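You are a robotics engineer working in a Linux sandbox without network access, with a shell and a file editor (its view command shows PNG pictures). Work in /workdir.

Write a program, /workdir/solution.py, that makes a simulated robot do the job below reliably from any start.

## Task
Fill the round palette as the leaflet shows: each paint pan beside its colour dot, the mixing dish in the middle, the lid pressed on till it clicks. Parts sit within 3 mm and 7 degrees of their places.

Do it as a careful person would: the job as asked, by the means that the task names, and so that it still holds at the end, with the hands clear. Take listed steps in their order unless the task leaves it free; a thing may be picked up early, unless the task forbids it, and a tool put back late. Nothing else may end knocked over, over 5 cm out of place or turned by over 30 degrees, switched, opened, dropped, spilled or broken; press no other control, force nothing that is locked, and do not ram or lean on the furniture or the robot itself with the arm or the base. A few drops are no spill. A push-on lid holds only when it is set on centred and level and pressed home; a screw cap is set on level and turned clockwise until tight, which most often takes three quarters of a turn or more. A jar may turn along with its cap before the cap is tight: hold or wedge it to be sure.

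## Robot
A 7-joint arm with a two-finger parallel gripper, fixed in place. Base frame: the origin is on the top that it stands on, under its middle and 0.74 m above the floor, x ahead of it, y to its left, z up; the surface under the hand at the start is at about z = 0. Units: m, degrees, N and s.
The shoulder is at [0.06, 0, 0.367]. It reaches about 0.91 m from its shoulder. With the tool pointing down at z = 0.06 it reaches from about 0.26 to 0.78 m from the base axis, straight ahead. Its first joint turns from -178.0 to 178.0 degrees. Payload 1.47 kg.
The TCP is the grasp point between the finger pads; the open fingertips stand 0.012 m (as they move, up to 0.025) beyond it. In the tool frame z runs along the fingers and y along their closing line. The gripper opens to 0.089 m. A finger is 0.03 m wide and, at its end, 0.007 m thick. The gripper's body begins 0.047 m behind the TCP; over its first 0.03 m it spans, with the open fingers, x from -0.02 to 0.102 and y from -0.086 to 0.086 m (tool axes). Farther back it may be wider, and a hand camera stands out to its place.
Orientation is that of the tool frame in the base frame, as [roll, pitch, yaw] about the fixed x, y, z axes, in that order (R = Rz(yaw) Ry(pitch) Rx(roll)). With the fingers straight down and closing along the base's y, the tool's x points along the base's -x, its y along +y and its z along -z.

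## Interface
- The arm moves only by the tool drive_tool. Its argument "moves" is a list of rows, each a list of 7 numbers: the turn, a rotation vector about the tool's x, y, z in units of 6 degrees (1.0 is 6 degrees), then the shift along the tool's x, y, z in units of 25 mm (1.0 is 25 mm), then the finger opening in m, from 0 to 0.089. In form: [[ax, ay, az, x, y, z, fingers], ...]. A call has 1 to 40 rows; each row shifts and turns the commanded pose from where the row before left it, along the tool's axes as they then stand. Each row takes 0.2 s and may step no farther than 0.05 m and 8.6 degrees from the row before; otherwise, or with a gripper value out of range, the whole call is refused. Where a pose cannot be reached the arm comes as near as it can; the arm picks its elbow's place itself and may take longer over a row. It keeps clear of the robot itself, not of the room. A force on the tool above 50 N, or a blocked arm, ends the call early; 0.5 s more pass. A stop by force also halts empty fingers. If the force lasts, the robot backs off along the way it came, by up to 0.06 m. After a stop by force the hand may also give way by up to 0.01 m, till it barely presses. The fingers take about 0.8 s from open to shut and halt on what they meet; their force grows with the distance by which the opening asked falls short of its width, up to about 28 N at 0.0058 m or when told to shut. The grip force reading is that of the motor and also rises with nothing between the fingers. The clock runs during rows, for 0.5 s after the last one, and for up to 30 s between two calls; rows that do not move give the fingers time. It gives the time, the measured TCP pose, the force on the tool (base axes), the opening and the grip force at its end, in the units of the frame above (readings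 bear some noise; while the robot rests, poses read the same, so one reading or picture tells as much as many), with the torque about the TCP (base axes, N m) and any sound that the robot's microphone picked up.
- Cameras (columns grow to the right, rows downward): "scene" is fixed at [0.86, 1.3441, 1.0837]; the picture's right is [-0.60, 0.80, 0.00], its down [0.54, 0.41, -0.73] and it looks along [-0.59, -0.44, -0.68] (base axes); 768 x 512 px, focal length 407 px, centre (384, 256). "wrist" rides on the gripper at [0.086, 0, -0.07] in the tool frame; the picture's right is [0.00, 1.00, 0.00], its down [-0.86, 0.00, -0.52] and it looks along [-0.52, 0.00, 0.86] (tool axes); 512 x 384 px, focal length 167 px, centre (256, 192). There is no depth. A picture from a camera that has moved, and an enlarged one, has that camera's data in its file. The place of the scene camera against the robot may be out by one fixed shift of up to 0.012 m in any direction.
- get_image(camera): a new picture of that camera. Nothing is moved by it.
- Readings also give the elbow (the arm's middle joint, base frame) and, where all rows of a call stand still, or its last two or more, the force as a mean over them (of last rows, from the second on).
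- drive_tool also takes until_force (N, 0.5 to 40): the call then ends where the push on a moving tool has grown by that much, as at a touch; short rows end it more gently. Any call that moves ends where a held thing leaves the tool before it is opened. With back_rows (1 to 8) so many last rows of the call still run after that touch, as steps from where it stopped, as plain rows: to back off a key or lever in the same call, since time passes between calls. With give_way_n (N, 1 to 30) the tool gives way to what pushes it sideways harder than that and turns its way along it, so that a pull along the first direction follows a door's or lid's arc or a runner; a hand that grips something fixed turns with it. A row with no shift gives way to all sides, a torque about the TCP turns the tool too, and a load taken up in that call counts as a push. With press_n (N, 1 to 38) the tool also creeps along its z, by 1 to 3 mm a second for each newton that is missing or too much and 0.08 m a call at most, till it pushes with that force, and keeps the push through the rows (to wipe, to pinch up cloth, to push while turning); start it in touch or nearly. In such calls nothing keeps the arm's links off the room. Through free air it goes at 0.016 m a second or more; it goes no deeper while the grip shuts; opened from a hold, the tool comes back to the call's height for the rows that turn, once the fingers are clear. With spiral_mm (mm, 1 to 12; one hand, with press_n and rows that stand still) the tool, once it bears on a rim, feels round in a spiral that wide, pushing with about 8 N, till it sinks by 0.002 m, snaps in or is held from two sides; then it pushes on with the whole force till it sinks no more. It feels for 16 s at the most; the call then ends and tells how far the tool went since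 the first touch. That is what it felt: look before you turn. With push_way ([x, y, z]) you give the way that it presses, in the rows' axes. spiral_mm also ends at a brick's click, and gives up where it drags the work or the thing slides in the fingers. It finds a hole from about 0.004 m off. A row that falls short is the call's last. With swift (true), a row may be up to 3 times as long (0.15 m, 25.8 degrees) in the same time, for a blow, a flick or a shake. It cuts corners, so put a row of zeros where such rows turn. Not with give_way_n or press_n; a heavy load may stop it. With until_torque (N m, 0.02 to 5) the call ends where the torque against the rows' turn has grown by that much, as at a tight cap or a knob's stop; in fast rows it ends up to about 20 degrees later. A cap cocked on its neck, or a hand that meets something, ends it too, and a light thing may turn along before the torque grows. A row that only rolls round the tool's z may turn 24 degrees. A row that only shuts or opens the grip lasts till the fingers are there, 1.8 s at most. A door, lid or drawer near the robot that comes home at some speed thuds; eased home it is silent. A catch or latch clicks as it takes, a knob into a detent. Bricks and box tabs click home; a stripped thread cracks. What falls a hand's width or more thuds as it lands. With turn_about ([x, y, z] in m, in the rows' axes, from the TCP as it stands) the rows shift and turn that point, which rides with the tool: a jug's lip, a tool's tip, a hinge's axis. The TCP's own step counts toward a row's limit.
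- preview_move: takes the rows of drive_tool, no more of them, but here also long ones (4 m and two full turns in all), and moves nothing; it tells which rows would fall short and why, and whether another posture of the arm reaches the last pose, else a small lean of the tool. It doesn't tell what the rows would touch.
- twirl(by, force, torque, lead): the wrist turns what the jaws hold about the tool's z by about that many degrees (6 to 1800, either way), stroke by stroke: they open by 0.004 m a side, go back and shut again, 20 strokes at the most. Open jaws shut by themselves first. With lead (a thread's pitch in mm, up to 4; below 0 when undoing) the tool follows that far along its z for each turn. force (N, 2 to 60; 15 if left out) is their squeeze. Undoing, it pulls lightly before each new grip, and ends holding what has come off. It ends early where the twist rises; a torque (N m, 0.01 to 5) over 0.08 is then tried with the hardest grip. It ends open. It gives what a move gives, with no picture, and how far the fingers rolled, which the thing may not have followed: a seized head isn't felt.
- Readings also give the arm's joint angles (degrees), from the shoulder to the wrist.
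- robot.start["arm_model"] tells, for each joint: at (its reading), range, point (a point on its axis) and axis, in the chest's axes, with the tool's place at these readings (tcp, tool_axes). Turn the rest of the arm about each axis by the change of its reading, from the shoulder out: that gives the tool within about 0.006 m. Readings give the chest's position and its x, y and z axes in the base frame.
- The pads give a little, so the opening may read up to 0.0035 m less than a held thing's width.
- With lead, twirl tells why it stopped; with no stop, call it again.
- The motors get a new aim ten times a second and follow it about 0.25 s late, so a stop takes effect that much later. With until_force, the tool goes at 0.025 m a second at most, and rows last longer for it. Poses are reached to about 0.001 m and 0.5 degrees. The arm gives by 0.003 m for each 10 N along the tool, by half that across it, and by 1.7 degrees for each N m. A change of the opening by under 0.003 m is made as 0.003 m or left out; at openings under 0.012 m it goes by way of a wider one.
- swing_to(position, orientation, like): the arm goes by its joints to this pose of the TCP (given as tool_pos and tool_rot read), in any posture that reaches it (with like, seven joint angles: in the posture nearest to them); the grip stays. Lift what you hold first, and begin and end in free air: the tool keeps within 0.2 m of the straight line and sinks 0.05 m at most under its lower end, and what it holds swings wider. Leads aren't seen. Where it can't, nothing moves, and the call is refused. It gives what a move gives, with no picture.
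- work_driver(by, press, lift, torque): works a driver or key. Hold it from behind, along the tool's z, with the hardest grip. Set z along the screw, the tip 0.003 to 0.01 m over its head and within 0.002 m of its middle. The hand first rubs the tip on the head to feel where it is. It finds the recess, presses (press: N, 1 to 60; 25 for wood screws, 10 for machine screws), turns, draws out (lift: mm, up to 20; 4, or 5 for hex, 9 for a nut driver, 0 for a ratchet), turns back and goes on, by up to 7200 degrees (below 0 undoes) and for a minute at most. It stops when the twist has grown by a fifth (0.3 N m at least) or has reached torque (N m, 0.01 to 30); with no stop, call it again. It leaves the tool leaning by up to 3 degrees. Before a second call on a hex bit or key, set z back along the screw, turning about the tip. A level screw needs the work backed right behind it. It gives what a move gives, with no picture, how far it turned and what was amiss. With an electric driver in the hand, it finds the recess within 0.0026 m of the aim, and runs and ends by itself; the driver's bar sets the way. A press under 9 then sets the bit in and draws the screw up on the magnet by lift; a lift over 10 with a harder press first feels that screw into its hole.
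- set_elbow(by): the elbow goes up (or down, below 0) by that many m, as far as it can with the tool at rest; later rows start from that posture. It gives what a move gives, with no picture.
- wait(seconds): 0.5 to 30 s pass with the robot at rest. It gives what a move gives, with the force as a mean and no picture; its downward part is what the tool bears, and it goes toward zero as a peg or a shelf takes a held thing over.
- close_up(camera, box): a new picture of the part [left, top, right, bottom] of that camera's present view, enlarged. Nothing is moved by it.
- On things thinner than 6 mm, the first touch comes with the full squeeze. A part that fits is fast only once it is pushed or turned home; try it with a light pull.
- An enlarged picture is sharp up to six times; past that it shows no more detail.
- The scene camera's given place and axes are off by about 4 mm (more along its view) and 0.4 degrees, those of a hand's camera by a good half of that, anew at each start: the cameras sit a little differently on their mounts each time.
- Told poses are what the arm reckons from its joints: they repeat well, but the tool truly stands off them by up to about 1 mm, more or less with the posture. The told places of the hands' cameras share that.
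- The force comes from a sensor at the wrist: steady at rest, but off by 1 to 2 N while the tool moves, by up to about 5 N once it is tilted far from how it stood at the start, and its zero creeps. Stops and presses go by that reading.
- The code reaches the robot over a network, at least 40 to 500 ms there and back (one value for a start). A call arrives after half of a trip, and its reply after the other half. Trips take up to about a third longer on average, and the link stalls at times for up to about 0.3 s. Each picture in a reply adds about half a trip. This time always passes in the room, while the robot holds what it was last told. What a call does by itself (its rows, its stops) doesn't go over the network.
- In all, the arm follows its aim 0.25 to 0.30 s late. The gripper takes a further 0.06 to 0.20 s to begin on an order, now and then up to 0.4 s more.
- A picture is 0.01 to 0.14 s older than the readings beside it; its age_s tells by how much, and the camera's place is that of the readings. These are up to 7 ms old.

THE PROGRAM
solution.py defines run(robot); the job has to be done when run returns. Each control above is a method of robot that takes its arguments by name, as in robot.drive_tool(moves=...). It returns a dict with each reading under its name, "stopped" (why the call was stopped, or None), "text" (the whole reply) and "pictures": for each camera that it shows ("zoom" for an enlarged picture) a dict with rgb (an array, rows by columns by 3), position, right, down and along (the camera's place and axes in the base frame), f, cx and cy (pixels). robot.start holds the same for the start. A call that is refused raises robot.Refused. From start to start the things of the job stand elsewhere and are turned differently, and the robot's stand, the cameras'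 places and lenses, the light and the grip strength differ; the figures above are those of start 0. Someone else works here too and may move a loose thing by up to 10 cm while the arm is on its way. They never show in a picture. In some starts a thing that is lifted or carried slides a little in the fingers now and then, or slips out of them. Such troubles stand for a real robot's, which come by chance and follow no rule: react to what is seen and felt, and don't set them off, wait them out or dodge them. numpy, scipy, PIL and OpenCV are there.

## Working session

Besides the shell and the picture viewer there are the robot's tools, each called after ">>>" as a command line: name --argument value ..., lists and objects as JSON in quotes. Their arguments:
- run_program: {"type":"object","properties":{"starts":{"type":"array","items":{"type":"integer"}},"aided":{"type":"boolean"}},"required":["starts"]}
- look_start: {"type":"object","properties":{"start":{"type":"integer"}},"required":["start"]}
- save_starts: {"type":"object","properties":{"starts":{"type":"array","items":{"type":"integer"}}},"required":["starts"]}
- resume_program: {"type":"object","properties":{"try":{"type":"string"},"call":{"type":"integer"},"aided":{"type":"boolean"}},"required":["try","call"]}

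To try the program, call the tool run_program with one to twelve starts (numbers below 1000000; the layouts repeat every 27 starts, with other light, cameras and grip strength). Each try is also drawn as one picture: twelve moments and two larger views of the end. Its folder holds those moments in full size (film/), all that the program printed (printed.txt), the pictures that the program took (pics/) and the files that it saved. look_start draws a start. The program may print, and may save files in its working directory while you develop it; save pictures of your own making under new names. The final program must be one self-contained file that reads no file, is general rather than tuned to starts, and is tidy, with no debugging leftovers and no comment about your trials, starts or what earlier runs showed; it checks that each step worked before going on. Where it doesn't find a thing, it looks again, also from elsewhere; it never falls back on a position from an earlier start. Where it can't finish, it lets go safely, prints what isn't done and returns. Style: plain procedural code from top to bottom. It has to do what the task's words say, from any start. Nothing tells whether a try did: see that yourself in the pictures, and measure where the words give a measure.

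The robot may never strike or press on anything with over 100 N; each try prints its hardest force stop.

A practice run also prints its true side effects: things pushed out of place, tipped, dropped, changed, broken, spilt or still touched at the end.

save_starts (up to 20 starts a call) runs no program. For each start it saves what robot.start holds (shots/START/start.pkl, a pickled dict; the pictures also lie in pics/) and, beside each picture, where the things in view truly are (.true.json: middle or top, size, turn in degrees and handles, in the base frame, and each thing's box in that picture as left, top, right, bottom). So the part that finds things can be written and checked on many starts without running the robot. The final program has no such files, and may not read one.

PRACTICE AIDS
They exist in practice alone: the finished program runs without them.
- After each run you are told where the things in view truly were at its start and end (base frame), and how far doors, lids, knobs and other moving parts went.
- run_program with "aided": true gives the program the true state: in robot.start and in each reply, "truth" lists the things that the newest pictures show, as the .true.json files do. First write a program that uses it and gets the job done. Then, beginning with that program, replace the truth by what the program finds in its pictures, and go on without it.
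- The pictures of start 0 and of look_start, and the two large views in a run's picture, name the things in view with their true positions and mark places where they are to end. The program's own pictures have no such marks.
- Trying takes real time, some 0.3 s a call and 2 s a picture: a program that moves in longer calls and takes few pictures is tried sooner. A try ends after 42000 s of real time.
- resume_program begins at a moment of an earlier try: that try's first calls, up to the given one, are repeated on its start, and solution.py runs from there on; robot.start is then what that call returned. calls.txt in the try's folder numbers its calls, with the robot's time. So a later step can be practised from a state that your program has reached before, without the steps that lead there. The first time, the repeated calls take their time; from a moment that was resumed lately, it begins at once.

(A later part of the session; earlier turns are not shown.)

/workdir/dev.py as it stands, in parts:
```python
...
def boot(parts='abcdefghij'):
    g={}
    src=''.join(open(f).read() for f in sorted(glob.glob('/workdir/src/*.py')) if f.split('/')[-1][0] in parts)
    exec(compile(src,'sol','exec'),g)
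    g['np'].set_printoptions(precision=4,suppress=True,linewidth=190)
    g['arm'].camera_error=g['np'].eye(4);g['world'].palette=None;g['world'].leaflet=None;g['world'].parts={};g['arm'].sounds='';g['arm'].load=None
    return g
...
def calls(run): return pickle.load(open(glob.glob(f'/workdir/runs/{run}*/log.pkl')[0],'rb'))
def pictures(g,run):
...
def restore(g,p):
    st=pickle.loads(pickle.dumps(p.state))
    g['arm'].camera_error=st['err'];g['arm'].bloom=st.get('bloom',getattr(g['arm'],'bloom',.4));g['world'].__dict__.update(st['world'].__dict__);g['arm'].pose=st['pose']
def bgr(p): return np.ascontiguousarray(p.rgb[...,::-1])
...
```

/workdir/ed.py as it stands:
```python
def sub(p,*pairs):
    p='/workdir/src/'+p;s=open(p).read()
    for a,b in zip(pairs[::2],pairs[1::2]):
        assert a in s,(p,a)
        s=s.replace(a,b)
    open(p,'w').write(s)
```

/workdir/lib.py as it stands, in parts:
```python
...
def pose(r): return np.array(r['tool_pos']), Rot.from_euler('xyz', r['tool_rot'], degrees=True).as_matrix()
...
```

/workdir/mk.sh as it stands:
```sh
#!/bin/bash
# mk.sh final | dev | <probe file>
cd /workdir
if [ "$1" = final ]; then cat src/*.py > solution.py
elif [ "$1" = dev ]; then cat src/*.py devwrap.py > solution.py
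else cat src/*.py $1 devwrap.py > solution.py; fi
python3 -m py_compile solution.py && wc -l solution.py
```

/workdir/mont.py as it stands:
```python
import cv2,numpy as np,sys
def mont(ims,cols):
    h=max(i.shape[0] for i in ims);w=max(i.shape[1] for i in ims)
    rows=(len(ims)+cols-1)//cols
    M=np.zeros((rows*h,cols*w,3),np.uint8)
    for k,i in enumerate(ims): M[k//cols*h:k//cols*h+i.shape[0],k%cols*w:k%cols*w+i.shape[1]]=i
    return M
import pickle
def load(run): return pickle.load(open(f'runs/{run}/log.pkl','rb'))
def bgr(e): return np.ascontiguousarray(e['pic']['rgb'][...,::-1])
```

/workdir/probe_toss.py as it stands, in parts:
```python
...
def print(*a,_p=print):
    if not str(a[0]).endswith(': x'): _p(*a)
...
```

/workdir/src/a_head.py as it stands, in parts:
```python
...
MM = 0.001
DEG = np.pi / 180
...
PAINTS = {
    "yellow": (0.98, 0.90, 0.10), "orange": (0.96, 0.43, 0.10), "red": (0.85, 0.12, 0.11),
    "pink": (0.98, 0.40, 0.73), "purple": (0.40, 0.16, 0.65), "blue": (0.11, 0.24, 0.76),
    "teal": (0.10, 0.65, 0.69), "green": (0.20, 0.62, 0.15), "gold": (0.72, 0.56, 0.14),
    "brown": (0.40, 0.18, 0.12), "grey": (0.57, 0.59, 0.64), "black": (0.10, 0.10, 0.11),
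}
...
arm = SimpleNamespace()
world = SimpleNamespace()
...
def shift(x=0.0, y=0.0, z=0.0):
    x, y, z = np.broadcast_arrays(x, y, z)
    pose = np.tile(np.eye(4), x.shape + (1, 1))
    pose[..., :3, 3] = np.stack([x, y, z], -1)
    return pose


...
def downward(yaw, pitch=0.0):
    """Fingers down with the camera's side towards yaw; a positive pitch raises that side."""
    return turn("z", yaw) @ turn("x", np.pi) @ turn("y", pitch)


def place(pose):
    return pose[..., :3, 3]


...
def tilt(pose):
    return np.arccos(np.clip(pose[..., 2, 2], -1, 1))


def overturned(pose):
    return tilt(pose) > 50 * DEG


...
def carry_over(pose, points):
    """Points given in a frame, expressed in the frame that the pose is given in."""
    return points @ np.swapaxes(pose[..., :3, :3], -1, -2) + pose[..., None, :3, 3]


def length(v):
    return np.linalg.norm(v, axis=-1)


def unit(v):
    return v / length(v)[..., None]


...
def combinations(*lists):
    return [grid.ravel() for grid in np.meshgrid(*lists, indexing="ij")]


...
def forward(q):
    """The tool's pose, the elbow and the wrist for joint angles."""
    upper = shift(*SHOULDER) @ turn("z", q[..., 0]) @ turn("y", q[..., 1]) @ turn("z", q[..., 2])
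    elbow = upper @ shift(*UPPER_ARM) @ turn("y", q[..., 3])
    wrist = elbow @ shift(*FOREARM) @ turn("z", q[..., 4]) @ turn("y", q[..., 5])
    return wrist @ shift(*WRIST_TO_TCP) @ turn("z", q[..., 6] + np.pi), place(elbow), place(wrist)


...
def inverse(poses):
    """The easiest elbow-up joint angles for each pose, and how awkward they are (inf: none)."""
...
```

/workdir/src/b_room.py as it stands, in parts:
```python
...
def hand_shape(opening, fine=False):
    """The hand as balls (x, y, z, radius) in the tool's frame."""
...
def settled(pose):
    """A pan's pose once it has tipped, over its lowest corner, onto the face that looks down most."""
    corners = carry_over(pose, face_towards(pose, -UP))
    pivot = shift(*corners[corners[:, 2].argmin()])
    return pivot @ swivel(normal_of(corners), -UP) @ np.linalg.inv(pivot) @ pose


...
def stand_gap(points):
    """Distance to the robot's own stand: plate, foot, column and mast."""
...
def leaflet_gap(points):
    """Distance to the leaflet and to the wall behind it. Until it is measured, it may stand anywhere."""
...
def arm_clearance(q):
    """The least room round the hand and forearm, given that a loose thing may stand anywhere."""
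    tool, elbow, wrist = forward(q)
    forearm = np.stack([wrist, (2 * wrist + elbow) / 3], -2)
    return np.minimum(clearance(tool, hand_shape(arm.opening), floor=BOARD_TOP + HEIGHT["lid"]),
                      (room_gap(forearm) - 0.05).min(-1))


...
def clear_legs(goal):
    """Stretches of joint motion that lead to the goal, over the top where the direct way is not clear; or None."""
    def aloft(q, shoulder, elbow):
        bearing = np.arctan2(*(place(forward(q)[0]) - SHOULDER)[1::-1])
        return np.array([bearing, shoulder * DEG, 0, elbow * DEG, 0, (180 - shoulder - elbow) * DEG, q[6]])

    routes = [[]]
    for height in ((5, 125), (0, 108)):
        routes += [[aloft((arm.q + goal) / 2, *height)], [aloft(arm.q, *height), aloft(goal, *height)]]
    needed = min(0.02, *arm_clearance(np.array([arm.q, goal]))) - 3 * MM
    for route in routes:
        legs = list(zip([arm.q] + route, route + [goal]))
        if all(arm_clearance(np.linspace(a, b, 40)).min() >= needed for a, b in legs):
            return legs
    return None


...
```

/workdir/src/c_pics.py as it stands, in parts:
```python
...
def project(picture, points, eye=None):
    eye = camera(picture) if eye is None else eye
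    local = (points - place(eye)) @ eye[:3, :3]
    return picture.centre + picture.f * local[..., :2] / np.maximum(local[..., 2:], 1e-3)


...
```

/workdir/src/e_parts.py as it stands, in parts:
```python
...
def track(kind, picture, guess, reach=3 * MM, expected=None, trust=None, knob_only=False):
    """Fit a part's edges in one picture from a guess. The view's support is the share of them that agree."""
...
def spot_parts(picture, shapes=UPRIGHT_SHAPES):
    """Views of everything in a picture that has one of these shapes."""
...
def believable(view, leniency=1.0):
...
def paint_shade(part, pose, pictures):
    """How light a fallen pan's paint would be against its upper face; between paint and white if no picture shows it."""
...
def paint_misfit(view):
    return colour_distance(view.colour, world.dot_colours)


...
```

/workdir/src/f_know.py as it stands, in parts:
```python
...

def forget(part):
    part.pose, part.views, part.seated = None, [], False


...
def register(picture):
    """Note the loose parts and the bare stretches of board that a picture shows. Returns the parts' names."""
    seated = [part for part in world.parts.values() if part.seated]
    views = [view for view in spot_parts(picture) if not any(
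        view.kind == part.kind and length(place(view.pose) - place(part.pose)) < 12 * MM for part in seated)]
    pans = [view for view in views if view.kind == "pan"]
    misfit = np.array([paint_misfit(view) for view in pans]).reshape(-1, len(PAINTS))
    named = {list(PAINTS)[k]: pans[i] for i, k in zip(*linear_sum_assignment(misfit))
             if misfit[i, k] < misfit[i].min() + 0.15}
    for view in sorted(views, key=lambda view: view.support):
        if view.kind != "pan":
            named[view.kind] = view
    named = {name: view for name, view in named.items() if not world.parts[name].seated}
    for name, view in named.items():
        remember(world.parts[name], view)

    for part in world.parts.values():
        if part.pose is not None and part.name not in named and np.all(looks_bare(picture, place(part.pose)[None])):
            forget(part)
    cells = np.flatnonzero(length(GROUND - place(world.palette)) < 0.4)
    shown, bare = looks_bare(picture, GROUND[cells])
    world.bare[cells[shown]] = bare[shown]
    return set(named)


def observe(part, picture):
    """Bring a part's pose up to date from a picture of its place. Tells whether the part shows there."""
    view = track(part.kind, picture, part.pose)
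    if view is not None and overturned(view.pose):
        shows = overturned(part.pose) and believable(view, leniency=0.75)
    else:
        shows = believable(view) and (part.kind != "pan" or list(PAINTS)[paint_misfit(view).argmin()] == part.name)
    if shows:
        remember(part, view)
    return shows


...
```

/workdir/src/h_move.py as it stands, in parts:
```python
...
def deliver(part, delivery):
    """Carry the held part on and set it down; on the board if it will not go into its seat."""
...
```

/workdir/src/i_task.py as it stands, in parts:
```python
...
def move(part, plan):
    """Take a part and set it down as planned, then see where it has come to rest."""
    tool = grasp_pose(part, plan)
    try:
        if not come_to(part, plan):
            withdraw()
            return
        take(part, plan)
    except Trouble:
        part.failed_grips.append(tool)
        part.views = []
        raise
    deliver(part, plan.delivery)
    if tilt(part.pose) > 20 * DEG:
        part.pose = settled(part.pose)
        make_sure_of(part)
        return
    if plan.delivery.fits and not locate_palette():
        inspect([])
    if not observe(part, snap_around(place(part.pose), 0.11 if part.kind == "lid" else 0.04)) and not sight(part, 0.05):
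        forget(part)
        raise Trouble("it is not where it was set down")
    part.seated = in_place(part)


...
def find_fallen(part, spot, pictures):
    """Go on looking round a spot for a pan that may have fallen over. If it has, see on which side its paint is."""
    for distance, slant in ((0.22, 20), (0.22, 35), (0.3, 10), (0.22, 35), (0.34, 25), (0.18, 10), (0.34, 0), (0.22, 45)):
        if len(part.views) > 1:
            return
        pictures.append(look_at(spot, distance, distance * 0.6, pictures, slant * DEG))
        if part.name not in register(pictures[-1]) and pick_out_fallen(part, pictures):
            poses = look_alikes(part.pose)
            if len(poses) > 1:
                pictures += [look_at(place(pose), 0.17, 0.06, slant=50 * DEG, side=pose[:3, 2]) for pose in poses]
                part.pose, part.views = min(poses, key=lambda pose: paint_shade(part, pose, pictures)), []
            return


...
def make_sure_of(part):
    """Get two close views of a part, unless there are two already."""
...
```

```bash
cd /workdir && cat probe_toss.py && python3 an.py 019_start30 40 70 | head -20; cat > t_esc.py <<'E'
from dev import *
g=boot();globals().update(g)
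L=calls('019_start30')
for i in range(55,68):
    e=L[i];r=e.get('r',{})
    print(i,e['name'],e['tag'],r.get('tool_pos'),r.get('tool_rot'),r.get('joint angles'),r.get('opening'),r.get('stopped'))
P=[p for p in pictures(g,'019_start30') if p.i<=62]
restore(g,P[-1])
r=L[67]['r'];g['note'](r);arm.opening=0.047
q=arm.q
print(arm_clearance(q[None]), place(forward(q)[0]), place(arm.pose), world.leaflet.pose, world.leaflet.depth, world.leaflet.half_width, place(world.palette))
tool,elbow,wrist=forward(q);print(elbow,wrist)
pts=carry_over(tool,hand_shape(.047)[:,:3]);print((leaflet_gap(pts)-hand_shape(.047)[:,3]).min(),(stand_gap(pts)-hand_shape(.047)[:,3]).min())
E
python3 t_esc.py
```

```text
import sys as _s
_rng=np.random.default_rng();_dropped={}
_carry=carry
def carry(way,**options):
    p=arm.load
    if _s._getframe(1).f_code.co_name=='deliver' and len(way)>3 and _dropped.get(p.name,0)<(1 if p.kind=='pan' else 2):
        _dropped[p.name]=_dropped.get(p.name,0)+1
        if _rng.random()<(.45 if p.kind=='pan' else .9):
            k=max(1,int(len(way)*(_rng.uniform(.2,1.0) if p.kind!='lid' else _rng.uniform(.55,1.0))))
            _carry(way[:k])
            if p.kind=='pan':
                for _ in range(40):
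                    a=_rng.uniform(0,6.3);c=place(held_pose())
                    T=shift(*c+[0,0,.008])@nudge(np.r_[0,0,0,np.cos(a),np.sin(a),0]*_rng.uniform(62,85)*DEG)@shift(*-c)@arm.aim
                    W=between(arm.aim,T,8)
                    if clearance(W,hand_shape(.06),[p.name],floor=.035).min()>.004 and np.isfinite(inverse(W)[1]).all() and in_reach(T): _carry([T]);break
            set_fingers(arm.opening+.03);drive(arm.aim);snap()
            t=_TRUTH[{'dish':'mixing dish','lid':'clear palette lid'}.get(p.name,p.name+' paint pan')]
            _say('DROP',p.name,t['centre'],'tilt',t['tilt'],'z',t['foot_top_z'],'from palette',round(length((np.array(t['centre'])-place(world.palette))[:2])*1000))
            arm.load,p.last_seen=None,place(held_pose())
            raise Trouble('x')
    return _carry(way,**options)
def print(*a,_p=print):
    if not str(a[0]).endswith(': x'): _p(*a)
_search=search;_n=[0]
def search(parts,near):
    r=_search(parts,near)
    if not r:
        _n[0]+=1
        if _n[0]>2: raise RuntimeError('stop')
    return r
== 019_start30
  44   58.9 search True calls 22
  44   58.9 plan_fetch yellow at [0.369 0.054 0.017] pitch -0 tilt 0>0 cost 0.5 fits True along False skew False
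  50   68.4 come_to True err [-0.1  1.  -0.9] tilt 0.0/0 yaw 0.1
  54   75.1 take opening 0.036
  60   83.0 DROP yellow [0.386, -0.145, 0.034] tilt 18 z [0.019, 0.049] from palette 87
  60   83.0 deliver TROUBLE x
55 drive_tool carry<carry [0.3464, -0.1429, 0.0816] [-179.9, -0.1, 44.5] [-19.6, 9.3, -5.8, 159.0, 5.1, 11.9, -74.8] 0.036 None
56 preview_move in_reach<carry None None None None None
57 drive_tool carry<carry [0.3339, -0.1494, 0.0796] [139.9, -64.3, 70.7] [-150.6, 76.1, 48.1, 156.4, -9.1, 18.9, -140.1] 0.036 None
58 drive_tool set_fingers<carry [0.3339, -0.1495, 0.0791] [139.6, -64.4, 70.9] [-150.6, 76.3, 48.0, 156.3, -9.1, 19.0, -140.3] 0.0569 None
59 drive_tool carry<deliver [0.3339, -0.1495, 0.0791] [139.6, -64.3, 70.9] [-150.6, 76.3, 48.0, 156.3, -9.1, 19.0, -140.3] 0.0569 None
60 get_image carry<deliver None None None None None
61 drive_tool withdraw<back_off [0.3337, -0.1498, 0.169] [139.8, -64.2, 70.7] [-162.6, 67.7, 66.2, 165.4, -3.5, 24.4, -131.4] 0.0569 None
62 drive_tool withdraw<swing [0.3329, -0.1499, 0.2291] [139.7, -64.3, 70.8] [-174.6, 76.5, 75.0, 168.0, -22.4, 32.6, -107.5] 0.0569 None
63 set_elbow swing<look_at [0.3329, -0.1501, 0.2289] [139.6, -64.4, 70.9] [-174.5, 76.6, 74.9, 168.0, -22.4, 32.6, -107.5] 0.0569 None
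64 drive_tool withdraw<swing [0.3329, -0.15, 0.2289] [139.6, -64.4, 70.9] [-174.5, 76.6, 74.9, 168.0, -22.4, 32.6, -107.5] 0.0569 None
65 set_elbow swing<look_at [0.3329, -0.15, 0.2289] [139.6, -64.4, 70.9] [-174.5, 76.6, 74.9, 168.0, -22.4, 32.6, -107.5] 0.0569 None
66 drive_tool withdraw<swing [0.3329, -0.15, 0.2289] [139.6, -64.4, 70.9] [-174.5, 76.6, 74.9, 168.0, -22.4, 32.6, -107.5] 0.0569 None
67 set_elbow swing<look_at [0.3329, -0.15, 0.2289] [139.6, -64.4, 70.9] [-174.5, 76.6, 74.9, 168.0, -22.4, 32.6, -107.5] 0.0569 None
[0.0455] [ 0.3332 -0.15    0.229 ] [ 0.3329 -0.15    0.2289] [[-0.7033  0.7109  0.      0.4293]
 [-0.7109 -0.7033  0.     -0.2438]
 [ 0.      0.      1.      0.    ]
 [ 0.      0.      0.      1.    ]] 0.15911145006340252 0.214 [ 0.3031 -0.1191  0.0199]
[-0.222  -0.0781  0.4216] [ 0.0916 -0.1905  0.3104]
0.19010763229053806 0.1351359226669051
```

```bash
cd /workdir && python3 - <<'E'
from ed import sub
sub('src/b_room.py','''        routes += [[aloft((arm.q + goal) / 2, *height)], [aloft(arm.q, *height), aloft(goal, *height)]]
''','''        routes += [[aloft((arm.q + goal) / 2, *height)], [aloft(arm.q, *height), aloft(goal, *height)]]
    top = aloft(arm.q, 0, 108)
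    if inverse(arm.pose[None])[1][0] > 3 or np.abs(inverse(arm.pose[None])[0] - arm.q).max() > 45 * DEG:
        # Out of an odd posture, some joints may have to go ahead of the others.
        routes += [[np.where(ahead, top, arm.q), top, aloft(goal, 0, 108)] for ahead in np.transpose(combinations(*[[0, 1]] * 7))]
''')
E
cat >> t_esc.py <<'E'
import time
goal=inverse((shift(.35,0,.3)@downward(0.0,.3))[None])[0][0]
t=time.time();legs=clear_legs(goal);print(time.time()-t)
for a,b in legs or []: print((a/DEG).round(),(b/DEG).round())
E
python3 t_esc.py | tail -6; python3 an.py 019_start34 540 700 | cut -c1-170 | head -50
```

```text
 [-0.7109 -0.7033  0.     -0.2438]
 [ 0.      0.      1.      0.    ]
 [ 0.      0.      0.      1.    ]] 0.15911145006340252 0.214 [ 0.3031 -0.1191  0.0199]
[-0.222  -0.0781  0.4216] [ 0.0916 -0.1905  0.3104]
0.19010763229053806 0.1351359226669051
0.015068531036376953
== 019_start34
 540  907.0 measure_grip True change [ 0.7 -0.8 -1.9  0.2  0.3  0. ] err [-1.4 -1.2  1. ] tilt 0.5/0 yaw -0.4
 544  914.7 lower True off [ 0.9 -0.5 -0.1  0.1  0.1 -0.1] F [-0.6, -0.3, 5.9] 
 548  919.4 in_place green True [ 0.1 -0.3 -0.1  0.   0.  -0.2] err [-1.7 -1.3 -0. ] tilt 0.0/0 yaw -0.3
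 548  919.4 plan_fetch gold at [0.54  0.18  0.028] pitch 35 tilt 0>0 cost 0.4 fits True along False skew False
 554  928.4 come_to True err [-1.9 -0.7 -0.3] tilt 0.0/0 yaw -0.0
 558  935.4 take opening 0.036
 564  943.1 DROP gold [0.54, 0.136, 0.022] tilt 90 z [0.0, 0.045] from palette 150
 564  943.1 deliver TROUBLE x
 574  963.2 study gold 0 
 580  975.1 find_fallen gold 0 calls 6 err [-0.9 -0.8  1.5] tilt 87.9/90 yaw 7.6
 581  977.0 search True calls 1
 585  981.8 study gold 1 err [-0.2  2.4 -4.7] tilt 93.8/90 yaw -16.8
 585  981.8 plan_fetch gold at [0.537 0.146 0.017] pitch -0 tilt 94>38 cost 2.3 fits False along False skew False
 589  996.6 come_to TROUBLE it is not where it was
 597 1009.3 study gold 0 
 604 1022.5 find_fallen gold 0 calls 7 err [-0.8 -0.7  0.9] tilt 88.4/90 yaw 6.4
 605 1024.4 search True calls 1
 611 1034.7 study gold 1 err [ 3.2 -1.3 13. ] tilt 87.7/90 yaw 4.9
 611 1034.7 plan_fetch gold at [0.54  0.142 0.035] pitch -14 tilt 88>25 cost 1.7 fits False along False skew False
 616 1047.2 come_to False err [ -84.1 -182.9    1.6] tilt 1.3/90 yaw -11.2
 623 1058.7 study gold 0 
 631 1073.7 study gold 0 
 650 1111.2 find_fallen gold 0 calls 19 Traceback (most recent call last):
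  File "<stdin>", line 2, in <module>
  File "/workdir/ed.py", line 2, in sub
    p='/workdir/src/'+p;s=open(p).read()
                          ~~~~^^^
FileNotFoundError: [Errno 2] No such file or directory: '/workdir/src/src/b_room.py'
```

```bash
cd /workdir && python3 - <<'E'
from ed import sub
sub('b_room.py','''        routes += [[aloft((arm.q + goal) / 2, *height)], [aloft(arm.q, *height), aloft(goal, *height)]]
''','''        routes += [[aloft((arm.q + goal) / 2, *height)], [aloft(arm.q, *height), aloft(goal, *height)]]
    # Out of an odd posture, some joints may have to go ahead of the others.
    top = aloft(arm.q, 0, 108)
    routes += [[np.where(ahead, top, arm.q), top, aloft(goal, 0, 108)] for ahead in np.transpose(combinations(*[[0, 1]] * 7))]
''')
E
python3 t_esc.py | tail -5; cat show.py; python3 show.py 019_start34 576 616
```

```text
0.1433117389678955
[-174.   77.   75.  168.  -22.   33. -108.] [-174.    0.   75.  108.  -22.   33. -108.]
[-174.    0.   75.  108.  -22.   33. -108.] [ -29.    0.    0.  108.    0.   72. -108.]
[ -29.    0.    0.  108.    0.   72. -108.] [  0.   0.   0. 108.   0.  72.   0.]
[  0.   0.   0. 108.   0.  72.   0.] [ -0. -52.   0. 167.   0.  48.   0.]
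from dev import *
g=boot();P=pictures(g,sys.argv[1])
a=int(sys.argv[2]) if len(sys.argv)>2 else 0;b=int(sys.argv[3]) if len(sys.argv)>3 else 10**6
ims=[label(bgr(p),f'{p.i} {p.tag} z{p.f/166.6:.1f}') for p in P if a<=p.i<=b]
n=len(ims);cols=2 if n<=4 else 3 if n<=9 else 4 if n<=16 else 5
M=mont(ims,cols)
if M.shape[1]>2000: M=cv2.resize(M,None,fx=2000/M.shape[1],fy=2000/M.shape[1],interpolation=cv2.INTER_AREA)
cv2.imwrite('m1.png',M)
```

View /workdir/m1.png

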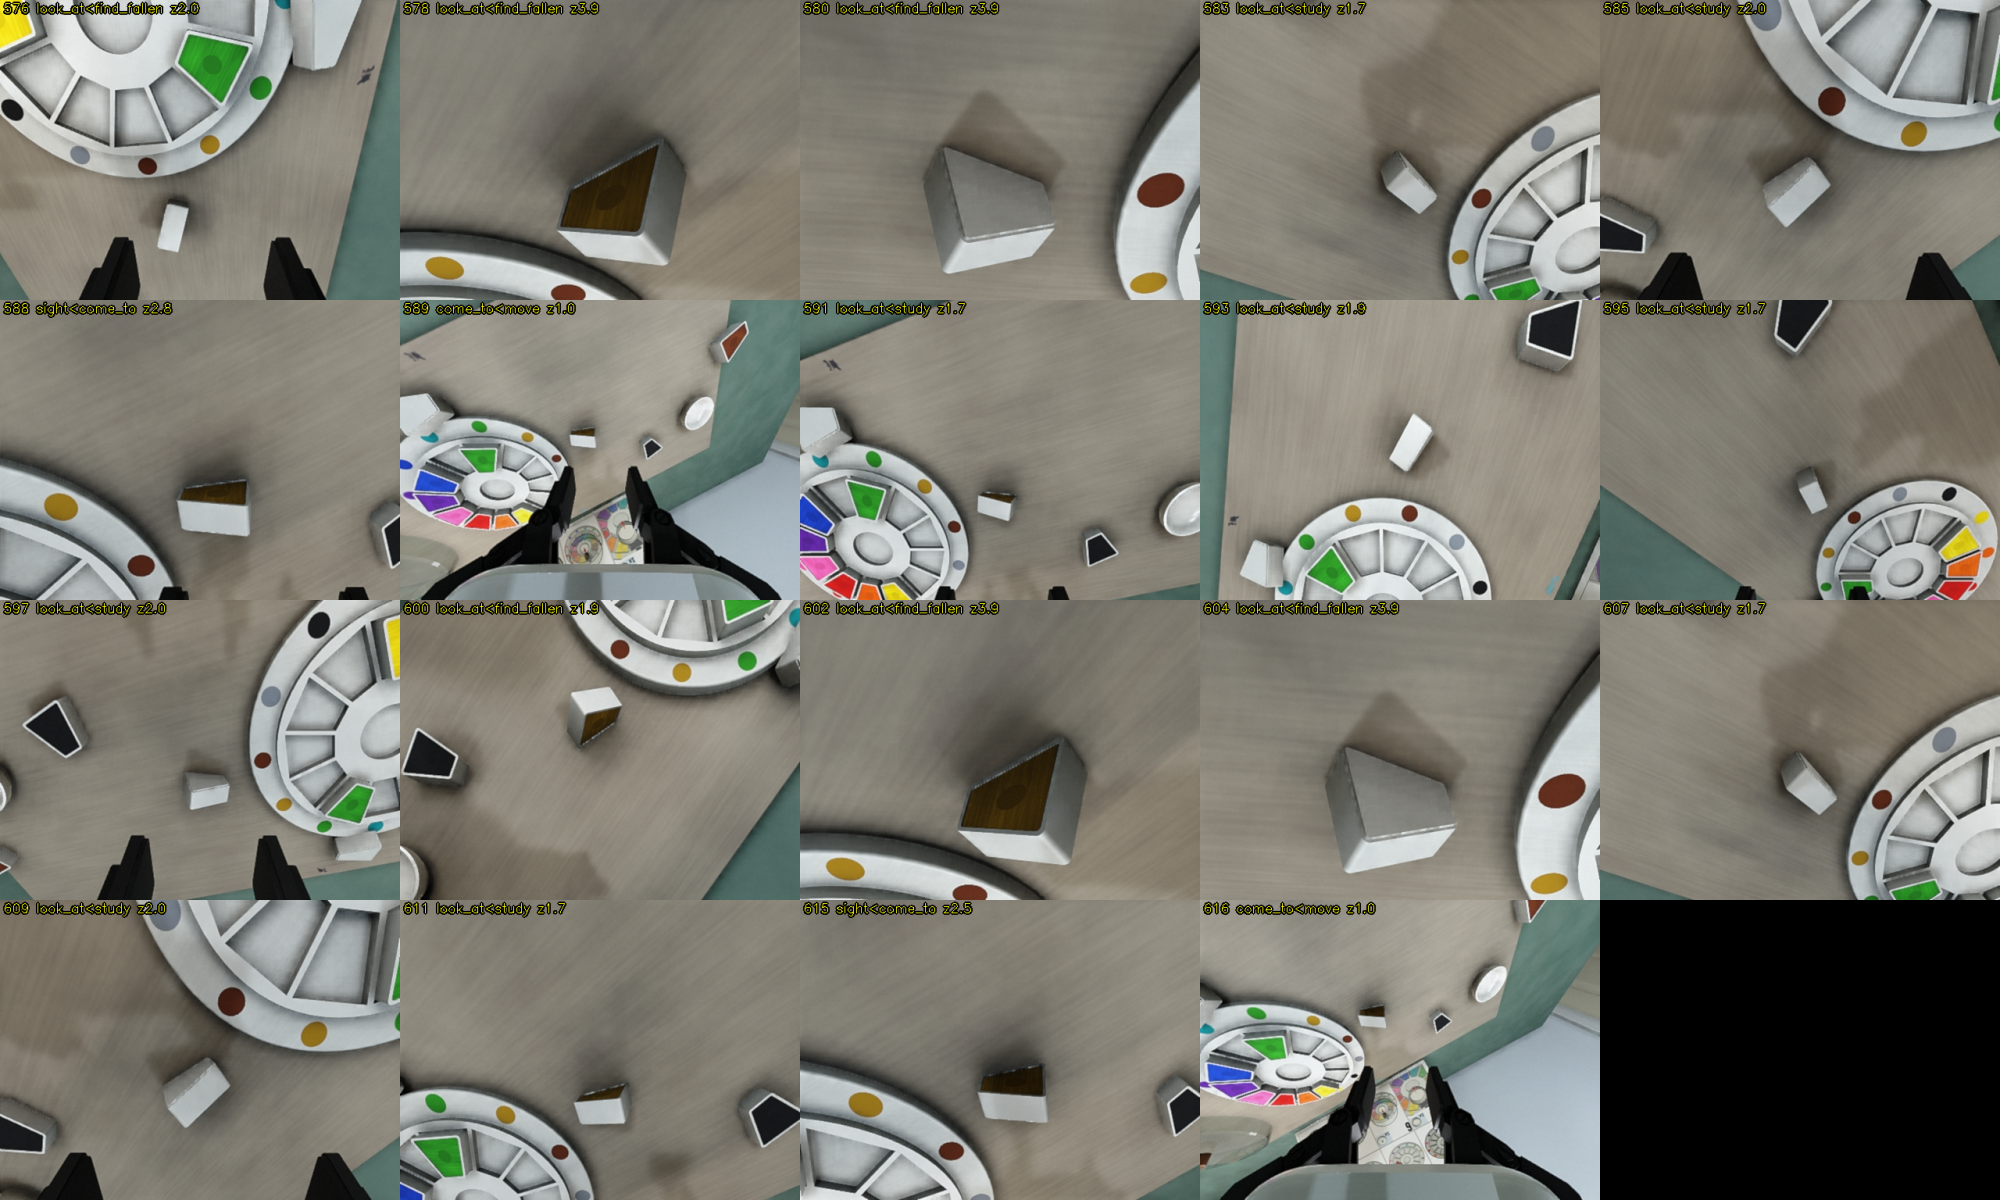

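```bash
cd /workdir && cat > t_g.py <<'E'
from dev import *
g=boot();globals().update(g)
P={p.i:p for p in pictures(g,'019_start34') if p.i in(616,)}
p=P[616];restore(g,p)
im=cv2.resize(bgr(p),None,fx=2.5,fy=2.5)
for v in spot_parts(p):
    print(v.kind,place(v.pose),round(tilt(v.pose)/DEG),round(v.support,2),v.colour,list(PAINTS)[paint_misfit(v).argmin()],paint_misfit(v).min().round(2),'dist',length(v.eye-place(v.pose)).round(2),'leaf',leaflet_gap(place(v.pose)[None]))
    for x in project(p,carry_over(v.pose,v.points))*2.5+.75: cv2.circle(im,tuple(int(a) for a in x),1,(0,0,255),-1)
print({n:(place(q.pose),q.seated) for n,q in world.parts.items() if q.pose is not None and n in('yellow','orange','gold')})
cv2.imwrite('m1.png',im[200:800,:900])
E
python3 t_g.py
```

```text
dish [0.7095 0.2287 0.0328] 1 1.0 [1.8169 1.7597 1.8926] grey 0.66 dist 0.28 leaf [0.1926]
pan [0.386  0.0366 0.0387] 2 1.0 [0.1723 0.3444 0.834 ] blue 0.2 dist 0.26 leaf [0.2193]
pan [0.4279 0.0785 0.0384] 0 1.0 [0.2711 0.6973 0.2311] green 0.17 dist 0.21 leaf [0.2177]
pan [0.3834 0.0027 0.0356] 1 1.0 [0.5134 0.2557 0.7467] purple 0.17 dist 0.28 leaf [0.1993]
pan [ 0.4253 -0.0426  0.0342] 1 1.0 [0.8574 0.2414 0.2261] red 0.42 dist 0.31 leaf [0.1453]
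pan [ 0.3978 -0.0275  0.0343] 0 1.0 [0.971  0.6337 0.8859] pink 0.3 dist 0.3 leaf [0.1717]
pan [0.67   0.1455 0.0201] 2 1.0 [0.1666 0.1732 0.1876] black 0.15 dist 0.26 leaf [0.1119]
pan [0.5339 0.144  0.0301] 35 0.83 [0.33   0.2373 0.1084] brown 0.3 dist 0.18 leaf [0.1858]
pan [ 0.4561 -0.0471  0.0321] 1 1.0 [0.9368 0.6475 0.3522] gold 0.3 dist 0.31 leaf [0.1224]
pan [ 0.4841 -0.042   0.0253] 2 1.0 [0.995  0.9896 0.4793] gold 0.47 dist 0.31 leaf [0.1044]
{'yellow': (array([ 0.4839, -0.0198,  0.0375]), np.True_), 'orange': (array([ 0.4573, -0.0355,  0.0375]), np.True_), 'gold': (array([0.5398, 0.1424, 0.0354]), np.False_)}
```

View /workdir/m1.png

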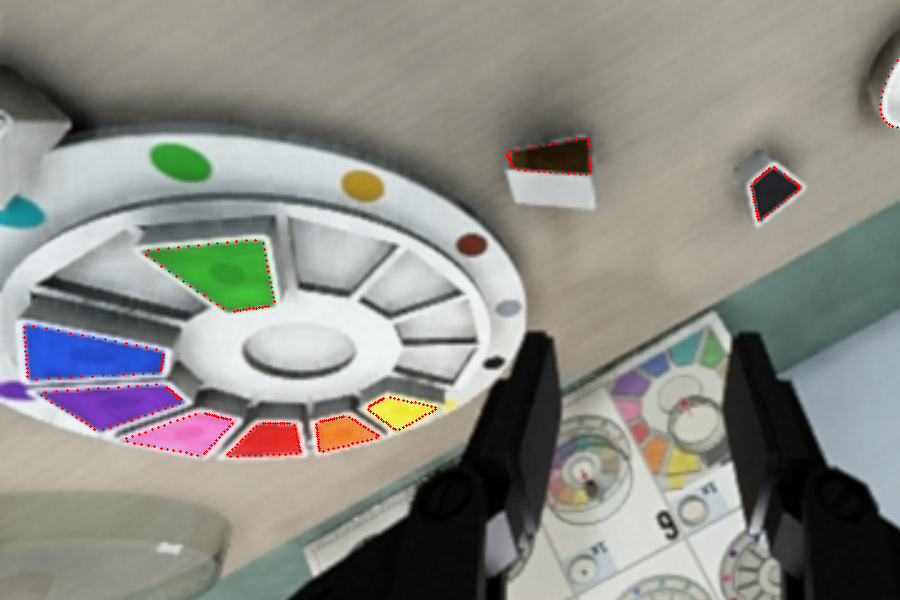

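```bash
cd /workdir && python3 - <<'E'
from ed import sub
sub('f_know.py','''    seated = [part for part in world.parts.values() if part.seated]
    views = [view for view in spot_parts(picture) if not any(
        view.kind == part.kind and length(place(view.pose) - place(part.pose)) < 12 * MM for part in seated)]
''','''    def is_view_of(part, view):
        apart = place(part.pose) - place(view.pose)
        aside = length(np.cross(apart, unit(place(view.pose) - view.eye)))
        return view.kind == part.kind and length(apart) < 0.04 and aside < (8 if part.seated else 16) * MM

    known = [part for part in world.parts.values() if part.seated or lies_fallen(part)]
    views = [view for view in spot_parts(picture) if not any(is_view_of(part, view) for part in known)]
''','''def forget(part):
''','''def lies_fallen(part):
    return part.pose is not None and overturned(part.pose) and len(part.views) == 3


def forget(part):
''','''    view = track(part.kind, picture, part.pose)
    if view is not None and overturned(view.pose):
''','''    if lies_fallen(part):  # its edges are faint from some sides, so what three pictures agreed on is only checked
        return believable(track("pan", picture, part.pose, 2 * MM, part.pose, [0.5 * MM] * 3 + [DEG] * 3), leniency=0.5)
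    view = track(part.kind, picture, part.pose)
    if view is not None and overturned(view.pose):
''')
sub('i_task.py','''        part.failed_grips.append(tool)
        part.views = []
        raise
    deliver(part, plan.delivery)
    if tilt(part.pose) > 20 * DEG:
        part.pose = settled(part.pose)
        make_sure_of(part)
        return
''','''        part.failed_grips.append(tool)
        part.pose, part.views = None if lies_fallen(part) else part.pose, []
        raise
    deliver(part, plan.delivery)
    if tilt(part.pose) > 20 * DEG:
        forget(part)
        return
''','''                part.pose, part.views = min(poses, key=lambda pose: paint_shade(part, pose, pictures)), []
''','''                part.pose = min(poses, key=lambda pose: paint_shade(part, pose, pictures))
''')
E
cat t_ov3.py; grep -n "DROP\|find_fallen" runs/019_start34/notes.txt | cut -c1-140 | head -30
```

```text
from dev import *
g=boot();globals().update(g)
"replay: from each drop on, feed the study/find_overturned pictures to pick_out_fallen"
import re
for run in sys.argv[1:]:
    P=pictures(g,run);groups=[];last=None
    for p in P:
        if p.tag in('look_at<study','look_at<find_overturned'):
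            if last is None or not groups[-1] or any(q.tag not in('look_at<study','look_at<find_overturned') for q in P if last<q.i<p.i): groups.append([])
            groups[-1].append(p);last=p.i
    done=set()
    for G in groups:
        if len(G)<4: continue
        p=G[0];restore(g,p)
        ctr=on_plane(p,p.size/2.,shift(z=.021))
        C=[(length(np.array(t['centre'])-ctr),n,t) for n,t in G[1].T.items() if 'pan' in n and t['tilt']>55 and world.parts[n.split()[0]].pose is None]
        if not C or min(C,key=lambda c:c[0])[0]>.13: continue
        d,n,t=min(C,key=lambda c:c[0]);key=(n,tuple(np.round(t['centre'],2)))
        if key in done: continue
        done.add(key);part=world.parts[n.split()[0]];t0=time.time();ok=False
        for k in range(3,min(len(G),9)+1):
            ok=pick_out_fallen(part,G[:k])
            if ok: break
        s=f"{run[2]}/{run[-2:]} {p.i} {part.name} t{t['tilt']} z{t['centre'][2]} d{d*1000:.0f} n{len(G)}: "
        if ok:
            e=(middle_of('pan',part.pose)-t['centre'])*1000
            s+=f"k{k} err {e.round(1)} t{tilt(part.pose)/DEG:.0f} unrest {length(difference(part.pose,settled(part.pose))[3:])/DEG:.0f}"
            if t['tilt']<130: s+=' shade '+str([(round(paint_shade(rolled_over(part.pose,a*DEG),G[:12]),2),round(heading(rolled_over(part.pose,a*DEG))/DEG)) for a in ((0,90,180,270) if abs(part.pose[2,1])>.7 else (0,180))]).replace('np.float64','').replace('np.float32','')+f" true {t['yaw']}"
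        else: s+='NOT FOUND'
        print(s,f"{time.time()-t0:.0f}s",flush=True)
6:  69  110.6 DROP yellow [0.502, 0.205, 0.018] tilt 0 z [0.009, 0.026] from palette 193
44: 202  328.8 DROP blue [0.513, 0.084, 0.032] tilt 17 z [0.017, 0.048] from palette 94
61: 247  400.5 DROP teal [0.376, 0.119, 0.022] tilt 154 z [0.005, 0.04] from palette 118
64: 277  455.7 find_fallen teal 0 calls 20 
83: 564  943.1 DROP gold [0.54, 0.136, 0.022] tilt 90 z [0.0, 0.045] from palette 150
86: 580  975.1 find_fallen gold 0 calls 6 err [-0.9 -0.8  1.5] tilt 87.9/90 yaw 7.6
92: 604 1022.5 find_fallen gold 0 calls 7 err [-0.8 -0.7  0.9] tilt 88.4/90 yaw 6.4
99: 650 1111.2 find_fallen gold 0 calls 19 
115: 913 1561.7 DROP grey [0.451, 0.163, 0.018] tilt 0 z [0.009, 0.026] from palette 141
133: 994 1708.3 find_fallen teal 0 calls 20 err [161.3  15.2  -0.3] tilt 89.1/154 yaw -103.1
139:1020 1758.4 find_fallen teal 0 calls 7 err [163.1  16.1   1.6] tilt 90.1/154 yaw -111.7
145:1049 1815.5 find_fallen teal 0 calls 6 err [163.4  17.1   0.5] tilt 87.0/154 yaw -101.1
151:1076 1872.6 find_fallen teal 0 calls 6 err [163.2  16.6   1. ] tilt 88.5/154 yaw -102.9
157:1103 1925.8 find_fallen teal 0 calls 7 err [163.6  15.9   1.4] tilt 90.3/154 yaw -112.7
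163:1131 1980.9 find_fallen teal 0 calls 6 err [163.2  17.1   0.8] tilt 87.0/154 yaw -100.9
172:1191 2099.0 find_fallen teal 0 calls 19 
```

```bash
cd /workdir && python3 show.py 019_start34 248 270
```

```text
(no output)
```

View /workdir/m1.png

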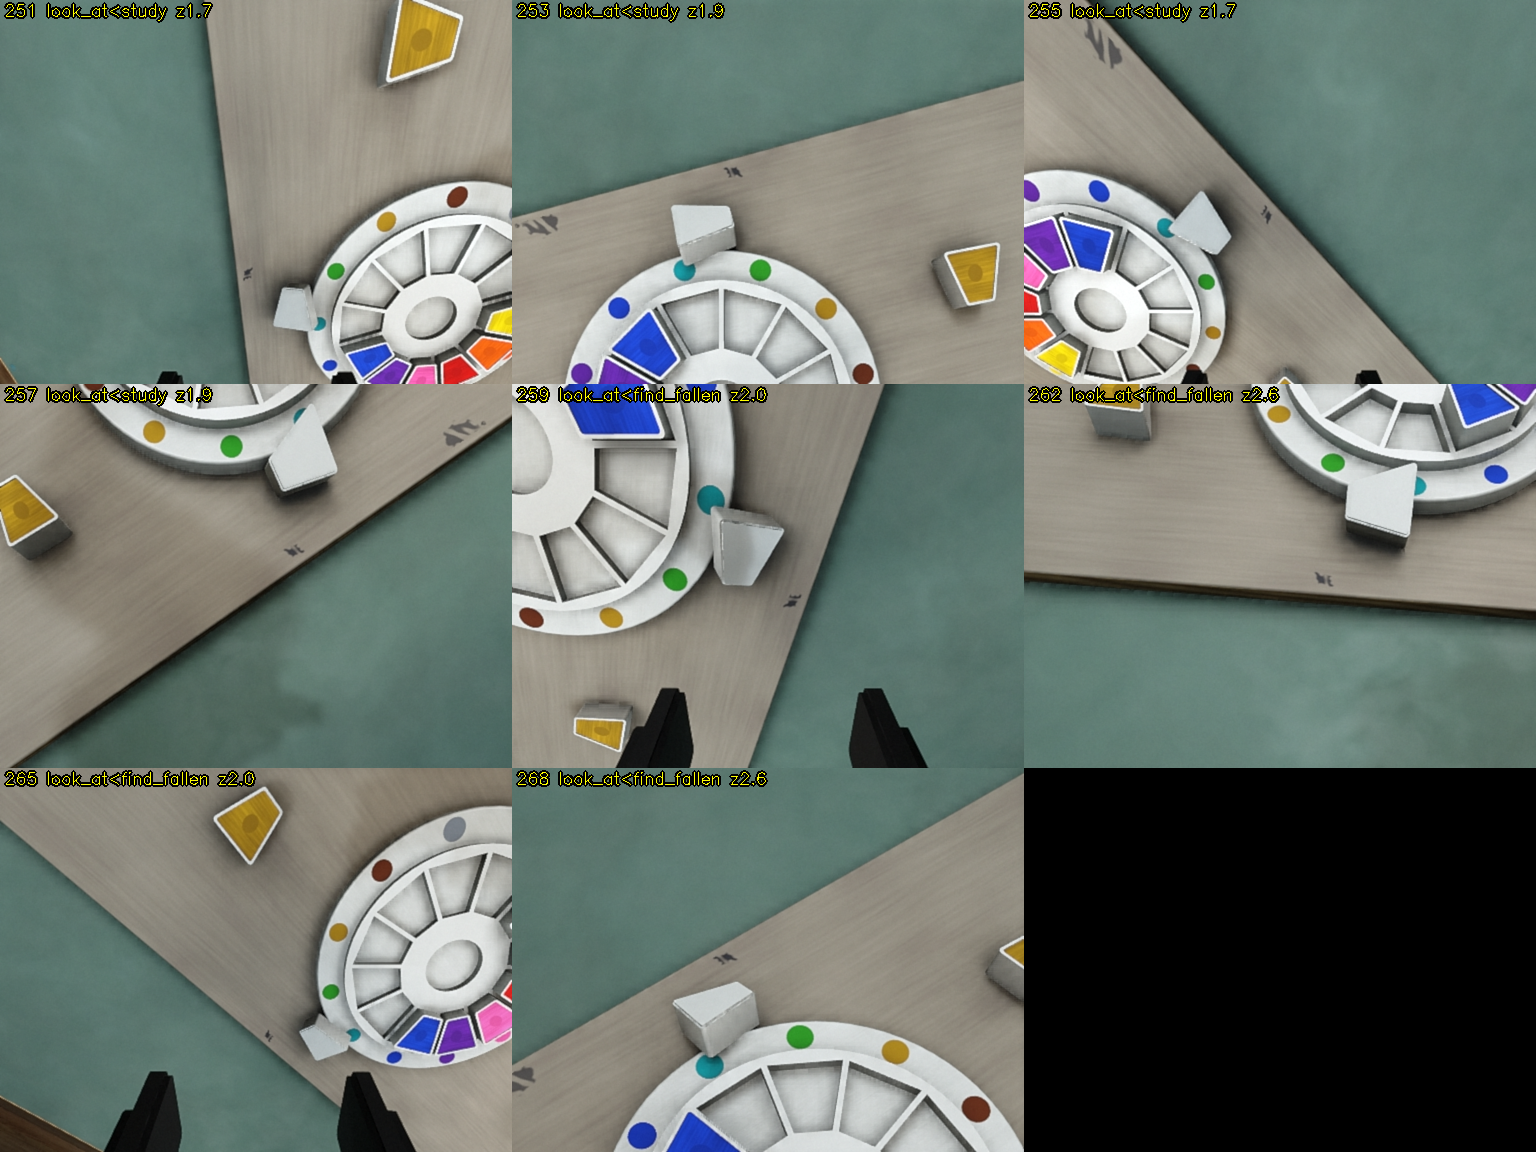

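```bash
cd /workdir && ./mk.sh dev
```

```text
1918 solution.py
```

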